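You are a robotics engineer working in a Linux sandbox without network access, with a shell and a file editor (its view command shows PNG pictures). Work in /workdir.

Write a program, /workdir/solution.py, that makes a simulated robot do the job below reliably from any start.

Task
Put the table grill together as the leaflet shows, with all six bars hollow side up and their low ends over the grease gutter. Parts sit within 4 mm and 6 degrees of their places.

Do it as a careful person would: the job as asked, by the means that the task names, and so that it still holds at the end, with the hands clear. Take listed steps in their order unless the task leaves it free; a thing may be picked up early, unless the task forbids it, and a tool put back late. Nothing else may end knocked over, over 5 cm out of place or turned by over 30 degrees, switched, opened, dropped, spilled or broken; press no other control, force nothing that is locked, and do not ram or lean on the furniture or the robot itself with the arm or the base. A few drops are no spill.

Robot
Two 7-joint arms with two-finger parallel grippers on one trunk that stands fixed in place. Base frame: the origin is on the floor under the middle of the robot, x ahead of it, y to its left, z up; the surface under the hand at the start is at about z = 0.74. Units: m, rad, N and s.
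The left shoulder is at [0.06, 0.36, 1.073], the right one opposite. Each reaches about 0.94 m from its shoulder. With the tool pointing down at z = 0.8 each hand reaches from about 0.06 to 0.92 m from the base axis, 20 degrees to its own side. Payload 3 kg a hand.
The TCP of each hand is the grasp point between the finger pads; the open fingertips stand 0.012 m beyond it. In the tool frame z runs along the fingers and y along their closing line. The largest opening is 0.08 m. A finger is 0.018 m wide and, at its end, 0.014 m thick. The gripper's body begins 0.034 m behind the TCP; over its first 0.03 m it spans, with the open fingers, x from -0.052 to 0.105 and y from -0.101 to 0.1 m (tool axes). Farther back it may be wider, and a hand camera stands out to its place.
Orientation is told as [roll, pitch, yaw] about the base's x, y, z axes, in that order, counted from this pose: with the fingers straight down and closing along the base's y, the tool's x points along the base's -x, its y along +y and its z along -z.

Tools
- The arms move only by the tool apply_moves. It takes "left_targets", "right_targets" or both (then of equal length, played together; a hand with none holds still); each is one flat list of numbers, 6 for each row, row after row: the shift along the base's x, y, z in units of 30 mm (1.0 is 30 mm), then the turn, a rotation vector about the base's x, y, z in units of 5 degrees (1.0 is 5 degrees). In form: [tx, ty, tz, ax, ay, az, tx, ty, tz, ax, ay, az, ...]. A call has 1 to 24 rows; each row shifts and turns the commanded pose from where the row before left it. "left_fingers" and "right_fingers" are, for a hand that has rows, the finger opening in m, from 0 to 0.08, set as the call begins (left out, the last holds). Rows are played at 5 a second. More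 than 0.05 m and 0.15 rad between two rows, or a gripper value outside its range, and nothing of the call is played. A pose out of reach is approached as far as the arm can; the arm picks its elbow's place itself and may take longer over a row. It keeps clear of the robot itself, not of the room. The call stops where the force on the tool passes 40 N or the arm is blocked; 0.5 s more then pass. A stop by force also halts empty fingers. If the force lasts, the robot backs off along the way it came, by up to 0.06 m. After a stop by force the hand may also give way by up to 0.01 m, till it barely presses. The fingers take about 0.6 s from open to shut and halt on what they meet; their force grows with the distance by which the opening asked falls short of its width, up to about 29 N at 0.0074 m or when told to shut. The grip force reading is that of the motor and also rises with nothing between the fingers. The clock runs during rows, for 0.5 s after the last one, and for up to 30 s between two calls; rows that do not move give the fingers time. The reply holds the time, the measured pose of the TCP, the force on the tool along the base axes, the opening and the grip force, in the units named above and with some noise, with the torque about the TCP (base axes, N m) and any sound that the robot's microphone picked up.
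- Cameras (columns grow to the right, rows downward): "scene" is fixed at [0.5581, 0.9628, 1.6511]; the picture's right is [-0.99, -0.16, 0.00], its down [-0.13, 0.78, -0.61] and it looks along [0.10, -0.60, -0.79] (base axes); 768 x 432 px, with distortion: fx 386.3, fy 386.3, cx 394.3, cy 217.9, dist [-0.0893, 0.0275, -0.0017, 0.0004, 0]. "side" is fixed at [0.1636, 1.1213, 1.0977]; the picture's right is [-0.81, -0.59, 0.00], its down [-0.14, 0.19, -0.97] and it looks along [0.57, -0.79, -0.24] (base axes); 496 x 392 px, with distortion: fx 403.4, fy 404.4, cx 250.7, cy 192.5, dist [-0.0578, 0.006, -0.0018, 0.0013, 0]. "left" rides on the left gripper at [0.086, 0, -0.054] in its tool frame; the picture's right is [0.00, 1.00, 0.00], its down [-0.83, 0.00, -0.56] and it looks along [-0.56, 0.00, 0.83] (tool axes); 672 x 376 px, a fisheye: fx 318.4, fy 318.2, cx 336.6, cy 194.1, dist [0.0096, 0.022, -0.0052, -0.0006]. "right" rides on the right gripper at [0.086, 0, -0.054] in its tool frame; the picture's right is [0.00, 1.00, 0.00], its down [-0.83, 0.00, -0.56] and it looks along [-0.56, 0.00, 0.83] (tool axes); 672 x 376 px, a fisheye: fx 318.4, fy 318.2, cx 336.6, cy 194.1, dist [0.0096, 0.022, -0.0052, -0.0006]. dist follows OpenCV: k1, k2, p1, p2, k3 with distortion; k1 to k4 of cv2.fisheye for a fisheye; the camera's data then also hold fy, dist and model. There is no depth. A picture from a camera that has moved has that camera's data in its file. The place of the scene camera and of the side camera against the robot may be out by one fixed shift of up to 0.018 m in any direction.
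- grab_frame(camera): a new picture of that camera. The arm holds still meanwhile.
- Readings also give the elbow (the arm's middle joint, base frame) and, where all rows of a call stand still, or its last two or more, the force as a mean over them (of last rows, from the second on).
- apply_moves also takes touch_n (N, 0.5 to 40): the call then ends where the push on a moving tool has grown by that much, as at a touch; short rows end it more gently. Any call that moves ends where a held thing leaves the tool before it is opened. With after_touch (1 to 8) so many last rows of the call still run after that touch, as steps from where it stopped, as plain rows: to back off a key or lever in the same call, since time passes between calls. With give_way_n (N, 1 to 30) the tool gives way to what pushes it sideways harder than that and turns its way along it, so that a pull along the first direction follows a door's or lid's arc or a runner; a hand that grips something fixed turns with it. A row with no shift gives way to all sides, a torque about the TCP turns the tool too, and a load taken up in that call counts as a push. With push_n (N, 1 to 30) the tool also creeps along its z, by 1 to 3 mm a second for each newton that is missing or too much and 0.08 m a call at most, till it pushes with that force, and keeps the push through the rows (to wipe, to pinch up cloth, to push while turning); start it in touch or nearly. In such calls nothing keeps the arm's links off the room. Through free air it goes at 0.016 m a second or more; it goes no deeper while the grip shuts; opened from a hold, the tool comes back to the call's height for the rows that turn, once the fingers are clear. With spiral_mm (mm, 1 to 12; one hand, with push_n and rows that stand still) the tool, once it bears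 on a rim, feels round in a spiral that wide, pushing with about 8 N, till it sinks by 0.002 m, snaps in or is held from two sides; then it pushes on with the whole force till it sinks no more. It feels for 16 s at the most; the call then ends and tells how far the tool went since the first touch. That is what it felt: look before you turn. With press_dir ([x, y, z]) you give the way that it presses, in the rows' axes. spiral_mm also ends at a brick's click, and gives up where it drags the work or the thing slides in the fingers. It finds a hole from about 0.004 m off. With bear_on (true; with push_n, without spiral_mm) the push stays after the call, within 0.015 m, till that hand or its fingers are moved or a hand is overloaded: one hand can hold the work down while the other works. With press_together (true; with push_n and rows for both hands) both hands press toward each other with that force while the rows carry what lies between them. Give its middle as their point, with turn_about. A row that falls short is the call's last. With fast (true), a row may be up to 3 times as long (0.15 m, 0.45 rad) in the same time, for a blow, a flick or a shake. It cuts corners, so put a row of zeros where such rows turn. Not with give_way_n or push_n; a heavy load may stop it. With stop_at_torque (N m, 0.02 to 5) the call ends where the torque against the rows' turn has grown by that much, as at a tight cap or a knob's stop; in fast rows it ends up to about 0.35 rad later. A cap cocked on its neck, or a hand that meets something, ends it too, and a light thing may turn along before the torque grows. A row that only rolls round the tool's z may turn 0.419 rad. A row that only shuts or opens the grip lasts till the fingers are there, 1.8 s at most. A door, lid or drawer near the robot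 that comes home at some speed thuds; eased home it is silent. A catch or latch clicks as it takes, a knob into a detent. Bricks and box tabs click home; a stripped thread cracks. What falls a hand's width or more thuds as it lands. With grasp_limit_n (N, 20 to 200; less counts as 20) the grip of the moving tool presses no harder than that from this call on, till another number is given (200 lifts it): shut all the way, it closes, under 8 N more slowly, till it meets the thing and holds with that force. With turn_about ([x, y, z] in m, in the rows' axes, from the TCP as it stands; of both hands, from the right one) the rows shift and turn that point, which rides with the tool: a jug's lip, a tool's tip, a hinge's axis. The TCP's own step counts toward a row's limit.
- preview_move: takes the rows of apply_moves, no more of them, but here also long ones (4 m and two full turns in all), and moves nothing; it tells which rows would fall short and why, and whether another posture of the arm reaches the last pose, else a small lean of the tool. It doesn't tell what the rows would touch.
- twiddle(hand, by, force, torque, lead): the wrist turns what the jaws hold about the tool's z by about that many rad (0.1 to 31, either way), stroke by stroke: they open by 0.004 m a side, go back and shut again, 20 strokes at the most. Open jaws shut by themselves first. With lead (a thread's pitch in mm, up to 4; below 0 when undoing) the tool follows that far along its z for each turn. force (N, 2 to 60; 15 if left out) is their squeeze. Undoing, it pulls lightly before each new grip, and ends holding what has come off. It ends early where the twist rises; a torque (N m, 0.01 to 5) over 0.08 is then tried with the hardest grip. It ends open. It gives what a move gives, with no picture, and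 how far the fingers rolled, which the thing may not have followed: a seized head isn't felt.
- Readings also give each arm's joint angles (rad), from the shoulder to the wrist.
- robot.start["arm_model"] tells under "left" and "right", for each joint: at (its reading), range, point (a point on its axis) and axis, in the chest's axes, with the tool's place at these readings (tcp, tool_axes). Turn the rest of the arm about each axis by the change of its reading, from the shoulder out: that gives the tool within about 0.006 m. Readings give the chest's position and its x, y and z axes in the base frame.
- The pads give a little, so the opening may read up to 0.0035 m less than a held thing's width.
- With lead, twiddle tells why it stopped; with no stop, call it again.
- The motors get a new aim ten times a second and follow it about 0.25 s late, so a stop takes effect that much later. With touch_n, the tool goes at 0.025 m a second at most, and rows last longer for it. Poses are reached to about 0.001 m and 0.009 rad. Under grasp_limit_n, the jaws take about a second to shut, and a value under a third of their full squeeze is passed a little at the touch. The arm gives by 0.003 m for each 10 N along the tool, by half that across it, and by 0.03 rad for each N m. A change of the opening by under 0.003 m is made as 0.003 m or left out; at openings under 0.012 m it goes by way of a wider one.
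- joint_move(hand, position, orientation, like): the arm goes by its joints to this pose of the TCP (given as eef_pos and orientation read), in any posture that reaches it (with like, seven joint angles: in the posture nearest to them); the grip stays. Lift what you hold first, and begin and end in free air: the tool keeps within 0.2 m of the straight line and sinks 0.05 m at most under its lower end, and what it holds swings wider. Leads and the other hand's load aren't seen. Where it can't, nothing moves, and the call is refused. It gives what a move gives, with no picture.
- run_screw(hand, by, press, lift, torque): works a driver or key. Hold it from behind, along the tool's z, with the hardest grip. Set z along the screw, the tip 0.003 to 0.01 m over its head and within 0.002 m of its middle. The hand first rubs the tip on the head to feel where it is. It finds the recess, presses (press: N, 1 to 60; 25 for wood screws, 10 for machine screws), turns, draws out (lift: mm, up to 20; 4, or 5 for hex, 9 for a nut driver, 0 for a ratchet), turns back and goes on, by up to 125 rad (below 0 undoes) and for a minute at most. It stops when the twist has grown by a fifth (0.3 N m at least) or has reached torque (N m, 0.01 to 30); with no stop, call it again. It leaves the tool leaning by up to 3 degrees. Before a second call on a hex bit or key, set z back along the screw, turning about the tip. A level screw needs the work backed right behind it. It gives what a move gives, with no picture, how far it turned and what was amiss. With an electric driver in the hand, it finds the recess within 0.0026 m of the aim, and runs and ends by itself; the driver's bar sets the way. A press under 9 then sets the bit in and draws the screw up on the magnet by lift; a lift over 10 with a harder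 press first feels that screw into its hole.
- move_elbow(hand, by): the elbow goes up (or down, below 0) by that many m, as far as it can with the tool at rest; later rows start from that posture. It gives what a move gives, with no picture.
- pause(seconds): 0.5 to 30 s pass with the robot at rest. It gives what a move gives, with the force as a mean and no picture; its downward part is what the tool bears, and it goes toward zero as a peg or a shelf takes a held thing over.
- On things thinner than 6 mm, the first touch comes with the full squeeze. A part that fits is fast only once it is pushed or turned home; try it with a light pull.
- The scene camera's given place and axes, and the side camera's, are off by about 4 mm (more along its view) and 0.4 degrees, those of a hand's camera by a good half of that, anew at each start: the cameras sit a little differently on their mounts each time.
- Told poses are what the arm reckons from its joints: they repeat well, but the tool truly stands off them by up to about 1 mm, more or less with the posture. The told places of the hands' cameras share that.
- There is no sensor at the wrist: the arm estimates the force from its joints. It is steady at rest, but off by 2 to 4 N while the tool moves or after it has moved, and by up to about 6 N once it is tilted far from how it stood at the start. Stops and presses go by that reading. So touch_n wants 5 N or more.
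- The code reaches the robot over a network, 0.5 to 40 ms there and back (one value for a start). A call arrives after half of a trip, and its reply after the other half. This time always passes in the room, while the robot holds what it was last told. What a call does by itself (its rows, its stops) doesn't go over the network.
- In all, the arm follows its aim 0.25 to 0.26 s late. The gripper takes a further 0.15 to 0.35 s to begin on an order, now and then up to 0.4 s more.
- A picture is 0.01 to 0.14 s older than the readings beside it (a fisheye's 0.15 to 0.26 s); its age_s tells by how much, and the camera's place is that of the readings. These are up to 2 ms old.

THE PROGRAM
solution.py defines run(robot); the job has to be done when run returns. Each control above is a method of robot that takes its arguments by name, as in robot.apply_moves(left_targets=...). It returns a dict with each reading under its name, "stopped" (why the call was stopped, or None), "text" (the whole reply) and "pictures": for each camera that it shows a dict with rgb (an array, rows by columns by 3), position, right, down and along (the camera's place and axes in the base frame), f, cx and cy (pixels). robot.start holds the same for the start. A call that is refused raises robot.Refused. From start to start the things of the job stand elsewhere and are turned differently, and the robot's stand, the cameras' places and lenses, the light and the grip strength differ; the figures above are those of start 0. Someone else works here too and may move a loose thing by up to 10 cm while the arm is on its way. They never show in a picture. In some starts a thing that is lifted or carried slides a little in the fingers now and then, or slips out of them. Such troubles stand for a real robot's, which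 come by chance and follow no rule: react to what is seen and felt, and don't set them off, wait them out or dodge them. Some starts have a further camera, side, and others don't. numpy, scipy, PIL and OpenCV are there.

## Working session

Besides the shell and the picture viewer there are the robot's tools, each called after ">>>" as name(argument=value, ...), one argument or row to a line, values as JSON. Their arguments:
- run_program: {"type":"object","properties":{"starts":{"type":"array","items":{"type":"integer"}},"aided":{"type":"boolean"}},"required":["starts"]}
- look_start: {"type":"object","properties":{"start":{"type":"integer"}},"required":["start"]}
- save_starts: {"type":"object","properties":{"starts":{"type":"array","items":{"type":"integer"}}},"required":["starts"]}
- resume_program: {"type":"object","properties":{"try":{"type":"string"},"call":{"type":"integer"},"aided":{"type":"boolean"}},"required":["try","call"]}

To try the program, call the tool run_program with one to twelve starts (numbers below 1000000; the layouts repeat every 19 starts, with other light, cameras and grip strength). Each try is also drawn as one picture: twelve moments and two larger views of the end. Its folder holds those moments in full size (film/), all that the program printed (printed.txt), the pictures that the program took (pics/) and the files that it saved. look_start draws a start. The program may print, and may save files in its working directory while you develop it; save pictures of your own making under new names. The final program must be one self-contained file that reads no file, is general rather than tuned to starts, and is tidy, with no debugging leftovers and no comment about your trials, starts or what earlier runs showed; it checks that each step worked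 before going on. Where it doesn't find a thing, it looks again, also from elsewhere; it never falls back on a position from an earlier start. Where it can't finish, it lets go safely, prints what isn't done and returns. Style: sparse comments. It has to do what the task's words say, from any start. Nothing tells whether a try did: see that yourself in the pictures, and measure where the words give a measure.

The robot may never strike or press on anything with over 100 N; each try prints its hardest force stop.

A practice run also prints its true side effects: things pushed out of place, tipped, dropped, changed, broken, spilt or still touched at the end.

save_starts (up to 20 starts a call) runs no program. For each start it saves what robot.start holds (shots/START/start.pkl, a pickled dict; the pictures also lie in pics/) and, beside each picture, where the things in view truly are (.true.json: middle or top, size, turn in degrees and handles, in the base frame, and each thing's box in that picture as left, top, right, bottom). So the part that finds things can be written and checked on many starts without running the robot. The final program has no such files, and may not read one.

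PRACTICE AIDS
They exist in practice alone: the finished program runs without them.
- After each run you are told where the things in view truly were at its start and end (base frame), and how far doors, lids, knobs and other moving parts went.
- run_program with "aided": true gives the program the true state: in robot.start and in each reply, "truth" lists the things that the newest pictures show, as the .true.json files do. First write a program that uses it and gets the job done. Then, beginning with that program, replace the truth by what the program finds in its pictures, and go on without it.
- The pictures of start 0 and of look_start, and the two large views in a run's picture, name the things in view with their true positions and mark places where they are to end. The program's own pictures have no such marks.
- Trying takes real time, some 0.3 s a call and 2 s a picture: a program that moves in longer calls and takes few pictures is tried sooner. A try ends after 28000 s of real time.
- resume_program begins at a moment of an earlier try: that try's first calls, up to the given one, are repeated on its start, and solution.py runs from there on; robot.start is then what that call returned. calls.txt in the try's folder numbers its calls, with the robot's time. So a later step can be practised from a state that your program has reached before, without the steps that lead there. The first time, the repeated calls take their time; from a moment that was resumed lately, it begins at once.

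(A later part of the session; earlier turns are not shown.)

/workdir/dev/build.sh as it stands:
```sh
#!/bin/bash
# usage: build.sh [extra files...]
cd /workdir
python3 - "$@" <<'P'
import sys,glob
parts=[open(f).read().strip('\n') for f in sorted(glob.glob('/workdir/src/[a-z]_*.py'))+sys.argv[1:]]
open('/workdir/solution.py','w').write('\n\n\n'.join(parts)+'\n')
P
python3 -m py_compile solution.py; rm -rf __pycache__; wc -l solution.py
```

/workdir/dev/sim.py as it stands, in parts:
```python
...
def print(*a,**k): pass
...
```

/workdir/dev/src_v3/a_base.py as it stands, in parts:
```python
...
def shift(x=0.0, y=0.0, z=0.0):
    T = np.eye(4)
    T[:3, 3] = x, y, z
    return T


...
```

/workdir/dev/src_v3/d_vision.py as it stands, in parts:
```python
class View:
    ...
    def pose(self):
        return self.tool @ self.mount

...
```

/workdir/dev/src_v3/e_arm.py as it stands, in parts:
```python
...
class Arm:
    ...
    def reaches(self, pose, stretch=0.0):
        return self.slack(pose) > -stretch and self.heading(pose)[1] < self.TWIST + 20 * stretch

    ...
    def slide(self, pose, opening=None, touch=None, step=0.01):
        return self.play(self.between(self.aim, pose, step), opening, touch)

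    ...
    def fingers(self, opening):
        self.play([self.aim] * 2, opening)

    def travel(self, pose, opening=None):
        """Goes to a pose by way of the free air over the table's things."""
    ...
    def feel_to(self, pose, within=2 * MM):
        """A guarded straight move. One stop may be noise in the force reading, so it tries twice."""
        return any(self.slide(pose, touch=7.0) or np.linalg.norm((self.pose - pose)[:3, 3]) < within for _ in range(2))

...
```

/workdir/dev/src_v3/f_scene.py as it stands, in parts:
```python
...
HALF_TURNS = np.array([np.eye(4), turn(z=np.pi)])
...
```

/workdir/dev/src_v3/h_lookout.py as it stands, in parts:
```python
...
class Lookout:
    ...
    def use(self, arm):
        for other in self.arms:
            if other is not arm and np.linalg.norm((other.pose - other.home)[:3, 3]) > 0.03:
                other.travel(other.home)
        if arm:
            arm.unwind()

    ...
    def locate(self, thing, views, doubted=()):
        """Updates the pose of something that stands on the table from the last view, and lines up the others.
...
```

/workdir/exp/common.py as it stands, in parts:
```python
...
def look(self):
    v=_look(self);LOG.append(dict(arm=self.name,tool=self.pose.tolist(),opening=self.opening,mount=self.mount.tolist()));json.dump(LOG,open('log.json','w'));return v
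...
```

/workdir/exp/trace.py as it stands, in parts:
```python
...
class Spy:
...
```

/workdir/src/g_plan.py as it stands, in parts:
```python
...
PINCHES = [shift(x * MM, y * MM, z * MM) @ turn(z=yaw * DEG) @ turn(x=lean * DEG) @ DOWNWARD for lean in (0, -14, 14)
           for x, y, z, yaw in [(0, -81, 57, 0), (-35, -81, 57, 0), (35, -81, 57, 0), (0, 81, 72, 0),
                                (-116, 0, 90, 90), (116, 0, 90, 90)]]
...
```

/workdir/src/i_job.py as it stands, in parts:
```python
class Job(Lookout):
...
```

```bash
cd /workdir; sed -n '/^draw_out/,/^pick/p' runs/044_start177/trace.txt | cut -c1-170 | head -50; cat > exp/x15.py <<'P'
def run(robot):
    spy=Spy(robot);job=Job(spy);scene=job.scene
    while job.overview is None or any(t.lost for t in scene.things): job.step()
    arm=job.arms[0];B=scene.brazier;job.use(arm);grip=PINCHES[0]@HALF_TURNS[0]
    if not arm.reaches(B.pose@grip): grip=PINCHES[0]@HALF_TURNS[1]
    arm.travel(shift(z=0.035)@B.pose@grip,0.016);job.locate(B,[arm.look()]);arm.feel_to(B.pose@grip);arm.fingers(0.0)
    base=arm.aim
    for lift,step in ((0,0.004),(0,0.008),(0.003,0.004),(0.003,0.008),(0.006,0.008)):
        arm.slide(shift(z=lift)@base);o=['F0',FORCE['left'].round(0)]
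        for d in (-0.04,0.0):
            F=[];a=arm.aim
            for k in (0.5,1):
                goal=shift(x=d,z=lift)@base;ok=arm.slide(a+(goal-a)*k*np.array([0,0,0,1]),step=step);F.append((ok,FORCE['left'].round(0).tolist()))
                if not ok: break
            o+=[d,F]
        print(lift,step,*o)
    arm.slide(base);arm.fingers(0.016);arm.slide(shift(z=0.03)@arm.aim)
P
dev/build.sh exp/common.py exp/trace.py exp/x15.py
```

```text
draw_out gutter left [-0.  -3.4 25.6] [-97.5 -97.5 -45.5] [-44.   -9.4  -0. ] [0. 0. 0.] call 53 t 128 cpu 26 q [0.2 0.4 0.1 1.8 0.  1.2 0.3] [-0.1 -0.4 -0.4  2.5 -0.2  1
       play 55 left ok None miss [-0.5  0.8  0.3] [ 0.3 -0.1 -0.4] F [ 1.7 -0.6  1.3] w 40.0
     fit bar stand+ v [21] d [-0.  -1.7  0.3] [ 0.  -0.   0.4] sup 0.90 n 416 m 1.88
     fit gutter+ v [21] d [-0.5 -0.7 -0. ] [-0.   0.   0.2] sup 0.86 n 187 m 1.74
       play 58 left ok 7.0 miss [-0.  -0.   0.2] [-0.   0.1 -0.1] F [ 3.2 -1.7  0.6] w 40.0
     fit gutter+ v [22] d [-0.  -0.2 -0. ] [-0.  -0.  -0.2] sup 0.94 n 121 m 1.92
       play 60 left ok 7.0 miss [ 0.5  0.1 -0.2] [ 0.1  0.1 -0.2] F [ 4.3 -1.4 -0.2] w 40.0
find gutter call 62 t 142 cpu 26 q [ 0.3  0.5  0.2  2.3 -2.2  0.7 -0.5] [-0.1 -0.4 -0.4  2.5 -0.2  1.  -0.4]
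       play 64 left ok None miss [ 0.7 -0.4  0.5] [-0.1 -0.2 -0.1] F [-0.6 -0.9  1.2] w 79.9
       play 66 left ok None miss [ 0.5 -1.   0.1] [-0.1 -0.2 -0.1] F [-0.9  0.5  0.8] w 79.9
     fit gutter+ v [24] d [-2.8 -1.5 -0.4] [ 0.  -0.   0.8] sup 0.84 n 200 m 1.70
     fit gutter+ v [24] d [ 2.8  1.5 -0.4] [-0.   0.   0.8] sup 0.84 n 200 m 1.70
     fit gutter+ v [24] d [-0.  -1.1  0. ] [0.  0.  0.1] sup 0.28 n 200 m 0.29
     fit gutter+ v [24] d [0.  1.1 0. ] [-0.  -0.   0.1] sup 0.28 n 200 m 0.29
     fit gutter+ v [24] d [0.  4.1 0. ] [-0.  -0.   0.2] sup 0.31 n 200 m 0.32
     fit gutter+ v [24] d [-0.  -4.1  0. ] [0.  0.  0.2] sup 0.31 n 200 m 0.32
     fit gutter+ v [24] d [-0.  -1.1  0. ] [0.  0.  0.1] sup 0.28 n 200 m 0.29
     fit gutter+ v [24] d [0.  1.1 0. ] [-0.  -0.   0.1] sup 0.28 n 200 m 0.29
     fit gutter+ v [24] d [-0.  -0.7  0. ] [-0.  -0.  -0.8] sup 0.30 n 200 m 0.31
     fit gutter+ v [24] d [-0.  -1.2  0. ] [ 0.  -0.   0.2] sup 0.31 n 200 m 0.32
     fit gutter+ v [24] d [-0.  -4.2 -0. ] [ 0.  -0.   0.2] sup 0.31 n 200 m 0.32
     fit gutter+ v [24] d [ 0.   4.2 -0. ] [-0.   0.   0.2] sup 0.31 n 200 m 0.32
     fit gutter+ v [23] d [ 6.7 -0.3  0.1] [ 0. -0. -0.] sup 0.25 n 190 m 0.48
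     fit gutter+ v [23] d [-6.7  0.3  0.1] [-0.  0. -0.] sup 0.25 n 190 m 0.48
     fit gutter+ v [24] d [-12.6  -0.7   0.2] [0.  0.  0.1] sup 0.25 n 190 m 0.48
     fit gutter+ v [24] d [12.6  0.7  0.2] [-0.  -0.   0.1] sup 0.25 n 190 m 0.48
     fit gutter+ v [24] d [ 1.6 -0.5  0. ] [ 0.  -0.   0.2] sup 0.25 n 190 m 0.52
     fit gutter+ v [24] d [-1.6  0.5  0. ] [-0.   0.   0.2] sup 0.25 n 190 m 0.52
     fit gutter+ v [24] d [-4.1 -0.5  0. ] [0.  0.  0.2] sup 0.25 n 190 m 0.50
     fit gutter+ v [24] d [6.1 0.5 0. ] [-0.  -0.   0.2] sup 0.25 n 190 m 0.53
     fit gutter+ v [24] d [-2.1  1.   0. ] [-0.   0.  -0.1] sup 0.46 n 194 m 0.82
     fit gutter+ v [24] d [ 2.1 -1.   0. ] [ 0.  -0.  -0.1] sup 0.46 n 194 m 0.82
       play 68 left ok None miss [ 0.  -1.   0.7] [-0.1 -0.1 -0. ] F [-0.5 -0.9  2.4] w 79.9
     fit gutter+ v [25] d [ 0.1 -0.3  0.2] [ 0. -0.  0.] sup 0.86 n 200 m 1.72
     fit gutter+ v [25] d [-0.1  0.3  0.2] [-0.  0.  0.] sup 0.86 n 200 m 1.72
arrange  call 69 t 152 cpu 28 q [0.2 0.3 0.1 1.9 0.1 1.2 0.3] [-0.1 -0.4 -0.4  2.5 -0.2  1.  -0.4]
drag left [-35. -81.  57.] [  0. 180.   0.] [791.7 150.5 739.9] [ -0.   -0.  -88.5] call 69 t 156 cpu 32 q [0.2 0.3 0.1 1.9 0.1 1.2 0.3] [-0.1 -0.4 -0.4  2.5 -0.2  1.  -0
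       play 70 left ok None miss [-0.4  0.2  0.1] [-0.1 -0.1  0. ] F [-0.4 -0.8  1.4] w 15.5
     fit brazier+ v [26] d [-0.2  0.1 -0.4] [ 0. -0. -0.] sup 0.93 n 277 m 1.82
     fit gutter+ v [26] d [ 0.5 -0.9 -0.5] [0. 0. 0.] sup 0.75 n 197 m 1.33
       play 73 left ok 7.0 miss [-0.5  0.2  0.3] [-0.3  0.1  0.1] F [ 0.2 -0.4  0.8] w 15.5
     fit brazier+ v [27] d [-0.7  0.1  0.1] [ 0.  -0.   0.1] sup 0.96 n 124 m 1.95
       play 75 left ok 7.0 miss [-0.4 -0.  -0.4] [-0.3  0.1  0.2] F [ 1.1 -0.3  1.2] w 15.5
       play 76 left ok None miss [-0.2 -0.   0.7] [0.1 0.  0.1] F [0.8 0.2 1.1] w 4.1
       stopped 77 stopped in row 3 (left hand): the force on the tool passed its limit at 40 N (the readings are from after the stop); the commanded pose is now the measu
       play 77 left STOP None miss [ 18.8 -33.2   0.6] [0.2 0.1 0. ] F [ 2.2 -1.8  1.2] w 4.1
       play 78 left ok None miss [-0. -0.  0.] [ 0. -0.  0.] F [-0.1 -1.2  1.2] w 15.9
     fit brazier+ v [28] d [-0.4  0.  -0.6] [ 0.  -0.  -0.1] sup 0.96 n 291 m 1.90
arrange  call 81 t 174 cpu 32 q [ 0.2  0.7  0.2  1.2 -0.4  1.4 -1.1] [-0.1 -0.4 -0.4  2.5 -0.2  1.  -0.4]
pick left gutter [-43.9 -12.5  20.3] [  -0. -160.   -0.] berth(None None [772.  619.6 740. ] [ -0.  -0. -90.]) call 81 t 178 cpu 36 q [ 0.2  0.7  0.2  1.2 -0.4  1.4 -1.1]
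1663 solution.py
```

>>> run_program(
  starts=[177,185],
  aided=true,
)

```text
start 177: the program ran to its end; ended at 144 s after 66 calls; force stops 0; side effects: none; picture: runs/045_start177/film.png
truly, at the start (base frame, m): table brazier middle [0.789, 0.171, 0.789], turned -89.0 degrees; coal pan middle [0.681, 0.626, 0.754], turned -92.0 degrees; grease gutter middle [0.622, 0.167, 0.75], turned -78.0 degrees; notched rail middle [0.708, 0.441, 0.771], turned 5.0 degrees; notched rail middle [0.712, 0.391, 0.771], turned 5.0 degrees; grill bar middle [0.665, -0.055, 0.769], turned -78.0 degrees; grill bar middle [0.673, -0.095, 0.769], turned -78.0 degrees; grill bar middle [0.682, -0.134, 0.769], turned -78.0 degrees; grill bar middle [0.69, -0.173, 0.769], turned -78.0 degrees; grill bar middle [0.698, -0.212, 0.769], turned -78.0 degrees; grill bar middle [0.707, -0.251, 0.769], turned -78.0 degrees; notched block middle [0.686, -0.153, 0.754], turned -78.0 degrees; slotted block middle [0.71, 0.416, 0.752], turned -85.0 degrees
truly, at the end (base frame, m): table brazier middle [0.789, 0.171, 0.789], turned -89.0 degrees; coal pan middle [0.681, 0.626, 0.754], turned -92.0 degrees; grease gutter middle [0.622, 0.167, 0.75], turned -78.0 degrees; notched rail middle [0.708, 0.441, 0.771], turned 5.0 degrees; notched rail middle [0.712, 0.391, 0.771], turned 5.0 degrees; grill bar middle [0.665, -0.055, 0.769], turned -78.0 degrees; grill bar middle [0.673, -0.095, 0.769], turned -78.0 degrees; grill bar middle [0.682, -0.134, 0.769], turned -78.0 degrees; grill bar middle [0.69, -0.173, 0.769], turned -78.0 degrees; grill bar middle [0.698, -0.212, 0.769], turned -78.0 degrees; grill bar middle [0.707, -0.251, 0.769], turned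 -78.0 degrees; slotted block middle [0.71, 0.416, 0.752], turned -85.0 degrees; leaflet middle [1.033, 0.074, 0.873], turned -95.0 degrees; notched block middle [0.686, -0.153, 0.754], turned -78.0 degrees
0 0.004 F0 [ 1. -0.  0.] -0.04 [(True, [6.0, 1.0, 1.0]), (True, [6.0, 0.0, -0.0])] 0.0 [(True, [-7.0, -1.0, -0.0]), (True, [-5.0, -1.0, 0.0])]
0 0.008 F0 [-6. -1.  0.] -0.04 [(True, [5.0, -0.0, 1.0]), (True, [4.0, -0.0, -2.0])] 0.0 [(True, [-4.0, -0.0, -1.0]), (True, [-4.0, -0.0, -4.0])]
0.003 0.004 F0 [  0.   1. -14.] -0.04 [(True, [-2.0, -1.0, -14.0]), (True, [1.0, -0.0, -14.0])] 0.0 [(True, [-4.0, -1.0, -13.0]), (True, [-4.0, -1.0, -12.0])]
0.003 0.008 F0 [ -4.  -1. -12.] -0.04 [(True, [2.0, 1.0, -14.0]), (True, [1.0, -1.0, -13.0])] 0.0 [(True, [-4.0, -0.0, -13.0]), (True, [-2.0, 0.0, -13.0])]
0.006 0.008 F0 [  2.   0. -14.] -0.04 [(True, [2.0, -0.0, -14.0]), (True, [2.0, -0.0, -13.0])] 0.0 [(True, [-2.0, 1.0, -12.0]), (True, [-3.0, -1.0, -12.0])]

start 185: the program crashed; ended at 83 s after 32 calls; force stops 0; side effects: none; picture: runs/045_start185/film.png
truly, at the start (base frame, m): table brazier middle [0.743, 0.167, 0.789], turned -95.0 degrees; coal pan middle [0.788, 0.637, 0.754], turned 116.0 degrees; grease gutter middle [0.569, 0.191, 0.75], turned -93.0 degrees; notched rail middle [0.69, 0.423, 0.771], turned 2.0 degrees; notched rail middle [0.691, 0.373, 0.771], turned 2.0 degrees; grill bar middle [0.701, -0.059, 0.769], turned -112.0 degrees; grill bar middle [0.687, -0.096, 0.769], turned -112.0 degrees; grill bar middle [0.672, -0.133, 0.769], turned -112.0 degrees; grill bar middle [0.657, -0.171, 0.769], turned -112.0 degrees; grill bar middle [0.642, -0.208, 0.769], turned -112.0 degrees; grill bar middle [0.628,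 -0.245, 0.769], turned -112.0 degrees; slotted block middle [0.691, 0.398, 0.752], turned -88.0 degrees; notched block middle [0.664, -0.152, 0.754], turned -112.0 degrees
truly, at the end (base frame, m): table brazier middle [0.686, 0.129, 0.789], turned -97.0 degrees; coal pan middle [0.788, 0.637, 0.754], turned 116.0 degrees; grease gutter middle [0.569, 0.191, 0.75], turned -93.0 degrees; notched rail middle [0.69, 0.423, 0.771], turned 2.0 degrees; notched rail middle [0.691, 0.373, 0.771], turned 2.0 degrees; grill bar middle [0.701, -0.059, 0.769], turned -112.0 degrees; grill bar middle [0.687, -0.096, 0.769], turned -112.0 degrees; grill bar middle [0.672, -0.133, 0.769], turned -112.0 degrees; grill bar middle [0.657, -0.171, 0.769], turned -112.0 degrees; grill bar middle [0.642, -0.208, 0.769], turned -112.0 degrees; grill bar middle [0.628, -0.245, 0.769], turned -112.0 degrees; slotted block middle [0.691, 0.398, 0.752], turned -88.0 degrees; notched block middle [0.664, -0.152, 0.754], turned -112.0 degrees; leaflet middle [1.026, 0.189, 0.873], turned -82.0 degrees
Traceback (most recent call last):
  File "solution.py", line 1652, in run
    arm.travel(shift(z=0.035)@B.pose@grip,0.016);job.locate(B,[arm.look()]);arm.feel_to(B.pose@grip);arm.fingers(0.0)
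                                                 ~~~~~~~~~~^^^^^^^^^^^^^^^^
  File "solution.py", line 1213, in locate
    raise Trouble(f"the {thing.name} is no longer where it was")
<run_path>.Trouble: the brazier is no longer where it was
```

```bash
cd /workdir && wc -l src/*.py && cat src/i_job.py
```

```text
   55 src/a_base.py
   89 src/b_shapes.py
  127 src/c_parts.py
  274 src/d_vision.py
  133 src/e_arm.py
  198 src/f_scene.py
  253 src/g_plan.py
  130 src/h_lookout.py
  255 src/i_job.py
 1514 total
class Job(Lookout):
    PATIENCE = 15

    def __init__(self, robot):
        super().__init__(robot)
        self.robot = robot
        self.arranged, self.drags, self.done = False, 0, False
        self.origin = self.goal = self.grip = None

    def grasp(self, arm, part, grip, tool):
        if arm.feel_to(tool):
            arm.fingers(0.0)
            if abs(arm.opening - part.kind.width) < 1.5 * MM:
                return
            arm.fingers(part.kind.gap)
        part.failed_grips.append((arm, grip))
        raise Trouble(f"the fingers did not get hold of the {part.name}")

    def pick(self, arm, part, grip, goal):
        kind, base = part.kind, part.carrier or part
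        self.use(arm)
        hover = shift(z=kind.top - carry(grip, [0, 0, 0.012])[2] + 0.014)
        views = [arm.overlook(part.pose[:3, 3], part.pose @ grip, kind.gap)]
        self.locate(base, views)
        arm.travel(hover @ part.pose @ grip)
        views.append(arm.look())
        self.locate(base, views)
        if base is not part and not self.measure(part, views, spread(2, 0.7, 1, 1, 0.3, 0.3)):
            part.lost = True
            raise Trouble(f"the {part.name} is no longer where it was")
        arm.slide(shift(z=-5 * MM) @ hover @ part.pose @ grip)
        self.grasp(arm, part, grip, part.pose @ grip)
        out = Planner(self.scene, self.arms).way_out(part) @ arm.aim
        self.origin, self.goal, self.grip = Berth(part.seat, part.carrier), goal, grip
        part.carrier, part.seat = arm, inv(grip)
        arm.follow([shift(z=3 * MM) @ arm.aim, shift(z=3 * MM) @ out, shift(z=0.04) @ out], 0.005)

    def clearance(self, part, pose):
        """How far over a pose the held part must be let go, for the hand to stay off the other things."""
        around = self.scene.relief([thing for thing in self.scene.things if thing is not part])
        overlap = around.overlap(pose @ inv(part.seat), part.kind.hand)
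        return np.clip(overlap + 2 * MM, 0.3 * MM, part.kind.drop + 2 * MM)

    def place(self, arm, part, berth):
        def tool(height):
            return shift(z=height) @ berth.pose @ inv(part.seat)

        def look():
            views.append(self.look_holding(arm, part))
            if berth.carrier:
                self.locate(berth.carrier, views)
            elif len(views) == 1:
                self.watch(views[0])

        views, hover = [], part.kind.hover
        high = max(arm.CLEAR_Z + 0.02 - tool(0)[2, 3], hover + 0.02)
        arm.travel(tool(high))
        look()
        arm.slide(tool(high - 0.01))
        for offset in (0, 0, 1, -1, 0):
            if not arm.feel_to(tool(hover)):
                raise Trouble(f"the {part.name} met something")
            look()
            aside = shift(y=offset * MM)
            height = self.clearance(part, berth.pose)
            arm.slide(tool(hover - 5 * MM) @ aside)
            arm.feel_to(tool(height) @ aside)
            look()
            if close(shift(z=-height) @ part.pose, berth.pose, 3, 3):
                self.let_go(arm, part, berth)
                return
            arm.slide(shift(z=hover - height) @ arm.aim, step=0.005)
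        part.askew = True
        raise Trouble(f"the {part.name} did not go home")

    def let_go(self, arm, part, berth):
        arm.fingers(part.kind.gap)
        part.seat, part.carrier, part.place = berth.seat, berth.carrier, berth.place
        arm.slide(shift(z=0.03) @ arm.aim, step=0.005)

    def put_back(self, part):
        """Lowers a part to where it came from, which also levels it in the fingers."""
        arm, tool = part.carrier, self.origin.pose @ self.grip
        arm.travel(shift(z=0.02) @ arm.aim)
        arm.travel(shift(z=0.16) @ tool)
        arm.feel_to(tool)
        self.let_go(arm, part, self.origin)
        part.lost, part.askew = True, False

    def deliver(self, part):
        arm, scene = part.carrier, self.scene
        self.check_hold(arm, part)
        self.use(arm)
        berth = Planner(scene, self.arms).destination(arm, part, self.goal)
        if berth is None:
            part.failed_grips.append((arm, self.grip))
            return self.put_back(part)
        self.place(arm, part, berth)
        if part.place is not None:
            self.inspect(arm, [part] + [other for other in scene.riders(scene.brazier)
                                        if other is not part and other.kind is part.kind and other.place is not None])

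    def adjust(self, tray):
        """Takes a placed tray by its rim again and shifts it by what it is off."""
        brazier, kind = self.scene.brazier, tray.kind
        seat = facing(kind.places[tray.place], tray.seat)
        arm, grip, start = Planner(self.scene, self.arms).regrip(tray, brazier.pose @ seat)
        start = inv(brazier.pose) @ start
        self.use(arm)
        views = [arm.overlook(brazier.pose[:3, 3] + 0.06 * UP, brazier.pose @ start, kind.gap)]
        self.locate(brazier, views)
        arm.travel(shift(z=0.03) @ brazier.pose @ start)
        self.locate(brazier, views + [arm.look()])
        arm.slide(shift(z=0.02) @ brazier.pose @ start)
        self.grasp(arm, tray, grip, brazier.pose @ start)
        goal = brazier.pose @ seat @ grip
        arm.follow([shift(z=2 * MM) @ arm.aim, shift(z=2 * MM) @ goal, goal], 0.002)
        self.let_go(arm, tray, Berth(seat, brazier, tray.place))
        self.inspect(arm, [tray])

    def nudge(self, part):
        """Slides a bar along its notches by the friction of the fingertips on its edges."""
        brazier = self.scene.brazier
        arm, touch = Planner(self.scene, self.arms).touch(part)
        self.use(arm)
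        arm.travel(shift(z=0.02) @ part.pose @ touch, 0.012)
        self.locate(brazier, [arm.look()])
        arm.slide(shift(z=0.008) @ part.pose @ touch)
        arm.slide(shift(z=TABLE_Z - brazier.pose[2, 3] - 3 * MM) @ part.pose @ touch, step=0.002)
        way = (inv(part.seat) @ part.kind.places[part.place])[0, 3]
        arm.slide(shift(*part.pose[:3, 0] * (way + np.sign(way) * 1.5 * MM)) @ arm.aim, step=0.002)
        arm.slide(shift(z=0.02) @ arm.aim, step=0.005)
        part.seat = part.seat @ shift(way)
        self.inspect(arm, [part])

    def drag(self, arm, grip, goal):
        brazier = self.scene.brazier
        self.use(arm)
        views = [arm.overlook(carry(brazier.pose, [0, 0, 0.06]), brazier.pose @ grip, 0.016, 0.3)]
        self.watch(views[0])
        arm.travel(shift(z=0.035) @ brazier.pose @ grip)
        self.locate(brazier, views + [arm.look()])
        if not arm.feel_to(brazier.pose @ grip):
            raise Trouble("the fingers did not get round the brazier's wall")
        arm.fingers(0.0)
        if 2 * MM < arm.opening < 8 * MM:
            self.drags += 1
            arm.slide(shift(*(goal - brazier.pose)[:2, 3]) @ arm.aim, step=0.008)
            brazier.put(shift(*(arm.pose - brazier.pose @ grip)[:2, 3]) @ brazier.pose)
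        arm.fingers(0.016)
        arm.slide(shift(z=0.03) @ arm.aim, step=0.005)
        self.locate(brazier, [arm.overlook(carry(brazier.pose, [0, 0, 0.06]), arm.pose)])

    def draw_out(self, gutter, arm, dip, way):
        self.use(arm)
        views = [arm.overlook(gutter.pose[:3, 3], gutter.pose @ dip, DIP_OPENING)]
        self.watch(views[0])
        arm.travel(shift(z=0.025) @ gutter.pose @ dip)
        self.locate(gutter, views + [arm.look()])
        self.drags += 1
        gutter.lost = True
        if arm.feel_to(gutter.pose @ dip):
            arm.slide(way @ arm.aim, step=0.004)
            gutter.put(way @ gutter.pose)
        arm.slide(shift(z=0.03) @ arm.aim, step=0.005)

    def arrange(self):
        """Takes one step towards a layout in which the arms reach every part and place. Tells whether there was one."""
        planner = Planner(self.scene, self.arms)
        pull = planner.gutter and planner.clearing == np.inf and self.drags < 5 and planner.draw_out()
        if pull:
            self.draw_out(planner.gutter, *pull)
            return True
        for _, goal, clear in planner.stations():
            aside = clear and planner.set_aside(goal)
            if aside:
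                arm, grip, spot = aside
                self.pick(arm, planner.gutter, grip, Berth(spot))
                return True
            if not clear and goal is self.scene.brazier.pose:
                break
            if not clear and self.drags < 5:
                self.drag(*planner.drag(goal)[1:], goal)
                return True
        return False

    def advance(self):
        move = self.arranged and Planner(self.scene, self.arms).next_step()
        if move:
            self.pick(*move)
        elif self.arrange():
            self.arranged = False
        elif self.arranged:
            raise Stuck(f"no arm can take a {self.scene.todo()[0].name} to its place")
        else:
            self.arranged = True

    def step(self):
        scene = self.scene
        lost = [thing for thing in scene.things if thing.lost]
        held, astray = scene.held(), scene.astray()
        if self.overview is None:
            self.survey()
        elif lost:
            self.arranged = False
            self.find(lost[0])
        elif held:
            self.deliver(held[0])
        elif astray:
            astray[0].corrections += 1
            (self.nudge if astray[0].kind is BAR_KIND else self.adjust)(astray[0])
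        elif not scene.todo():
            arm = min(self.arms, key=lambda arm: np.linalg.norm((arm.pose - scene.brazier.pose)[:3, 3]))
            self.use(arm)
            self.inspect(arm, [part for part in scene.parts if part.kind in (GUTTER_KIND, BAR_KIND)])
            self.done = not scene.todo() and not scene.astray()
        else:
            self.advance()

    def work(self):
        troubles = 0
        for _ in range(120):
            try:
                self.step()
            except Trouble as trouble:
                print(f"Trying again: {trouble}.")
                troubles += 1
            if self.done:
                return
            if troubles > self.PATIENCE:
                break
        raise Stuck("too many steps went wrong")

    def finish(self):
        """Sets down what is still held and takes the hands away."""
        for _ in range(3):
            with contextlib.suppress(Trouble, self.robot.Refused):
                for part in self.scene.held():
                    self.check_hold(part.carrier, part)
                    self.put_back(part)
                return self.use(None)


def run(robot):
    job = Job(robot)
    try:
        job.work()
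    except (Stuck, robot.Refused) as reason:
        print(f"Stopping: {reason}.")
    job.finish()
    left = [part.name for part in job.scene.parts if not part.sits(4, 6)]
    if left:
        print("Not in place:", ", ".join(f"{left.count(name)} x {name}" for name in dict.fromkeys(left)))
    else:
        print("The grill is put together.")
```

```bash
cd /workdir && cat src/a_base.py src/e_arm.py; cat exp/x14.py exp/x15.py; cat dev/build.sh
```

```text
import contextlib
import functools
import itertools

import cv2
import numpy as np
from scipy.ndimage import gaussian_filter1d, grey_dilation
from scipy.optimize import linear_sum_assignment
from scipy.spatial.transform import Rotation

MM = 0.001
DEG = np.pi / 180
TABLE_Z = 0.74
UP = np.array([0.0, 0.0, 1.0])
DOWNWARD = np.diag([-1.0, 1.0, -1.0, 1.0])


def shift(x=0.0, y=0.0, z=0.0):
    T = np.eye(4)
    T[:3, 3] = x, y, z
    return T


def turn(x=0.0, y=0.0, z=0.0):
    T = np.eye(4)
    T[:3, :3] = Rotation.from_rotvec([x, y, z]).as_matrix()
    return T


def from_vector(v):
    return shift(*v[:3]) @ turn(*v[3:])


def to_vector(T):
    return np.r_[T[:3, 3], Rotation.from_matrix(T[:3, :3]).as_rotvec()]


def inv(T):
    return np.linalg.inv(T)


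def carry(T, points):
    if T.ndim > 2:
        return points @ T[..., :3, :3].swapaxes(-1, -2) + T[..., None, :3, 3]
    return np.asarray(points) @ T[:3, :3].T + T[:3, 3]


def wrap(angle):
    return (angle + np.pi) % (2 * np.pi) - np.pi


def unit(v):
    return v / np.maximum(np.linalg.norm(v, axis=-1, keepdims=True), 1e-12)


class Trouble(Exception):
    """A step did not work out, and can be tried again."""


class Stuck(Exception):
    """There is no way to go on."""


CAMERA = np.array([0.086, 0, -0.054])
SIGHT = np.array([-np.sin(27 * DEG), 0, np.cos(27 * DEG)])


class Arm:
    SPAN = 0.708
    TWIST = 150 * DEG
    CLEAR_Z = TABLE_Z + 0.18

    def __init__(self, robot, name):
        self.robot, self.name = robot, name
        self.side = 1 if name == "left" else -1
        self.shoulder = np.array(robot.start["chest position"]) + robot.start["arm_model"][name]["point"][1]
        self.home = shift(0.42, self.side * 0.56, 1.06) @ DOWNWARD
        self.read(robot.start)
        self.aim, self.easy_posture = self.pose, list(self.joints)
        picture = robot.start["pictures"][name]
        axes = Rotation.from_matrix(np.array([picture["right"], picture["down"], picture["along"]]).T)
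        self.mount = inv(self.pose) @ from_vector(np.r_[picture["position"], axes.as_rotvec()])

    def read(self, reply):
        self.pose = shift(*reply[self.name + "_eef_pos"])
        self.pose[:3, :3] = Rotation.from_euler("xyz", reply[self.name + "_orientation"]).as_matrix() @ DOWNWARD[:3, :3]
        self.opening = reply[self.name + "_gripper_width"]
        self.joints = reply[self.name + "_joint angles"]

    def look(self):
        return View(self.robot.grab_frame(camera=self.name)["pictures"][self.name], self.pose, self.opening, self.mount)

    def slack(self, poses):
        """How much nearer than the arm's full stretch these tool poses are."""
        axis = poses[..., :3, 2]
        back = self.shoulder - poses[..., :3, 3] + 0.2069 * axis
        along = (back * axis).sum(-1)
        aside = np.linalg.norm(back - along[..., None] * axis, axis=-1)
        return self.SPAN - np.hypot(along, aside - 0.088)

    def heading(self, poses):
        """The tool's yaw, unwound to the wrist's range, and its distance from that range's middle."""
        out = poses[..., :2, 3] - self.shoulder[:2]
        middle = np.arctan2(out[..., 1], out[..., 0]) - self.side * 45 * DEG
        twist = wrap(np.arctan2(-poses[..., 1, 0] - poses[..., 0, 1], poses[..., 1, 1] - poses[..., 0, 0]) - middle)
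        return middle + twist, np.abs(twist)

    def reaches(self, pose, stretch=0.0):
        return self.slack(pose) > -stretch and self.heading(pose)[1] < self.TWIST + 20 * stretch

    def drawn_in(self, pose):
        """The pose, moved towards the shoulder as far as it takes to reach it."""
        inward = unit(self.shoulder[:2] - pose[:2, 3])
        while self.slack(pose) < -0.004:
            pose = shift(*0.004 * inward) @ pose
        return pose

    def between(self, a, b, step):
        ends = []
        for pose in (a, b):
            yaw = self.heading(pose)[0]
            ends.append(np.r_[pose[:3, 3], yaw, to_vector(turn(z=-yaw) @ pose @ DOWNWARD)[3:]])
        change = ends[1] - ends[0]
        count = int(max(np.linalg.norm(change[:3]) / step, np.linalg.norm(change[3:]) / min(3 * step, 0.12))) + 1
        return [shift(*v[:3]) @ turn(z=v[3]) @ turn(*v[4:]) @ DOWNWARD for v in np.linspace(*ends, count + 1)[1:]]

    def play(self, poses, opening=None, touch=None):
        """Runs through the poses and comes to rest. Tells whether nothing stopped the arm."""
        rows, last = [], self.aim
        for pose in poses:
            move, spin = pose[:3, 3] - last[:3, 3], to_vector(pose @ inv(last))[3:]
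            count = int(max(np.linalg.norm(move) / 0.048, np.linalg.norm(spin) / 0.14)) + 1
            rows += [np.r_[move / 0.03, spin / (5 * DEG)] / count] * count
            last = pose
        rows += [np.zeros(6)] * 2
        options = {} if touch is None else {"touch_n": touch}
        if opening is not None:
            options[self.name + "_fingers"] = float(opening)
        for i in range(0, len(rows), 24):
            reply = self.robot.apply_moves(**{self.name + "_targets": np.ravel(rows[i:i + 24]).tolist()}, **options)
            self.read(reply)
            if reply["stopped"]:
                self.aim = self.pose
                return False
        miss = to_vector(inv(last) @ self.pose)
        self.aim = last @ from_vector(miss * (0.3 if np.abs(miss[:3]).max() < 3 * MM else 1.0))
        return True

    def slide(self, pose, opening=None, touch=None, step=0.01):
        return self.play(self.between(self.aim, pose, step), opening, touch)

    def follow(self, corners, step):
        return self.play(sum((self.between(a, b, step) for a, b in zip([self.aim] + corners, corners)), []))

    def fingers(self, opening):
        self.play([self.aim] * 2, opening)

    def travel(self, pose, opening=None):
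        """Goes to a pose by way of the free air over the table's things."""
        corners = [self.aim] + [shift(z=max(self.CLEAR_Z - T[2, 3], 0)) @ T for T in (self.aim, pose)]
        path = self.between(*corners[:2], 0.02) + self.between(*corners[1:], 0.04)
        if not self.play([self.drawn_in(T) for T in path], opening):
            raise Trouble(f"the {self.name} arm was stopped on its way")
        if pose[2, 3] < self.CLEAR_Z and not self.feel_to(pose):
            raise Trouble(f"the {self.name} hand met something")

    def unwind(self):
        """Goes back to an easy posture if the upper arm has turned far round."""
        if max(abs(self.joints[0]), abs(self.joints[2])) > 1.8:
            self.travel(self.home)
            self.read(self.robot.joint_move(hand=self.name, position=self.home[:3, 3].tolist(),
                                            orientation=[0.0, 0.0, 0.0], like=self.easy_posture))
            self.aim = self.pose

    def feel_to(self, pose, within=2 * MM):
        """A guarded straight move. One stop may be noise in the force reading, so it tries twice."""
        return any(self.slide(pose, touch=7.0) or np.linalg.norm((self.pose - pose)[:3, 3]) < within for _ in range(2))

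    def overlook(self, point, tool, opening=None, distance=0.28):
        """Takes a picture of a point from above, with about the yaw of a given tool pose."""
        for tilt in (15, 5, -5, -15):
            pose = turn(z=self.heading(tool)[0]) @ turn(y=tilt * DEG) @ DOWNWARD
            pose = shift(*point - carry(pose, CAMERA + distance * SIGHT)) @ pose
            pose[2, 3] = max(pose[2, 3], self.CLEAR_Z)
            if self.slack(pose) > -0.02:
                break
        self.travel(pose, opening)
        return self.look()
# experiment: drag the brazier over the gutter first, so that the gutter has to be drawn out
_arrange=Job.arrange
def arrange(self):
    if not hasattr(self,'forced'):
        self.forced=1;S=self.scene;B=S.brazier.pose;g=inv(B)@S.parts[3].pose
        ends=carry(g,np.array([[-0.11,0,0],[0.11,0,0]]))[:,1];side=np.sign(g[1,3])
        d=np.abs(ends).min()-0.083-0.024
        goal=B@shift(y=side*d);P=Planner(S,self.arms)
        self.drag(*P.drag(goal)[1:],goal);S.parts[3].lost=True
        say('forced',fmt(inv(S.brazier.pose)@S.parts[3].pose));return True
    return _arrange(self)
Job.arrange=arrange
traced('draw_out')
_place=Job.place
def place(self,arm,part,berth):
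    _place(self,arm,part,berth)
    if part.kind is PAN_KIND: raise Stuck('experiment over')
Job.place=place
def run(robot):
    spy=Spy(robot);job=Job(spy);scene=job.scene
    while job.overview is None or any(t.lost for t in scene.things): job.step()
    arm=job.arms[0];B=scene.brazier;job.use(arm);grip=PINCHES[0]@HALF_TURNS[0]
    if not arm.reaches(B.pose@grip): grip=PINCHES[0]@HALF_TURNS[1]
    arm.travel(shift(z=0.035)@B.pose@grip,0.016);job.locate(B,[arm.look()]);arm.feel_to(B.pose@grip);arm.fingers(0.0)
    base=arm.aim
    for lift,step in ((0,0.004),(0,0.008),(0.003,0.004),(0.003,0.008),(0.006,0.008)):
        arm.slide(shift(z=lift)@base);o=['F0',FORCE['left'].round(0)]
        for d in (-0.04,0.0):
            F=[];a=arm.aim
            for k in (0.5,1):
                goal=shift(x=d,z=lift)@base;ok=arm.slide(a+(goal-a)*k*np.array([0,0,0,1]),step=step);F.append((ok,FORCE['left'].round(0).tolist()))
                if not ok: break
            o+=[d,F]
        print(lift,step,*o)
    arm.slide(base);arm.fingers(0.016);arm.slide(shift(z=0.03)@arm.aim)
#!/bin/bash
# usage: build.sh [extra files...]
cd /workdir
python3 - "$@" <<'P'
import sys,glob
parts=[open(f).read().strip('\n') for f in sorted(glob.glob('/workdir/src/[a-z]_*.py'))+sys.argv[1:]]
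open('/workdir/solution.py','w').write('\n\n\n'.join(parts)+'\n')
P
python3 -m py_compile solution.py; rm -rf __pycache__; wc -l solution.py
```

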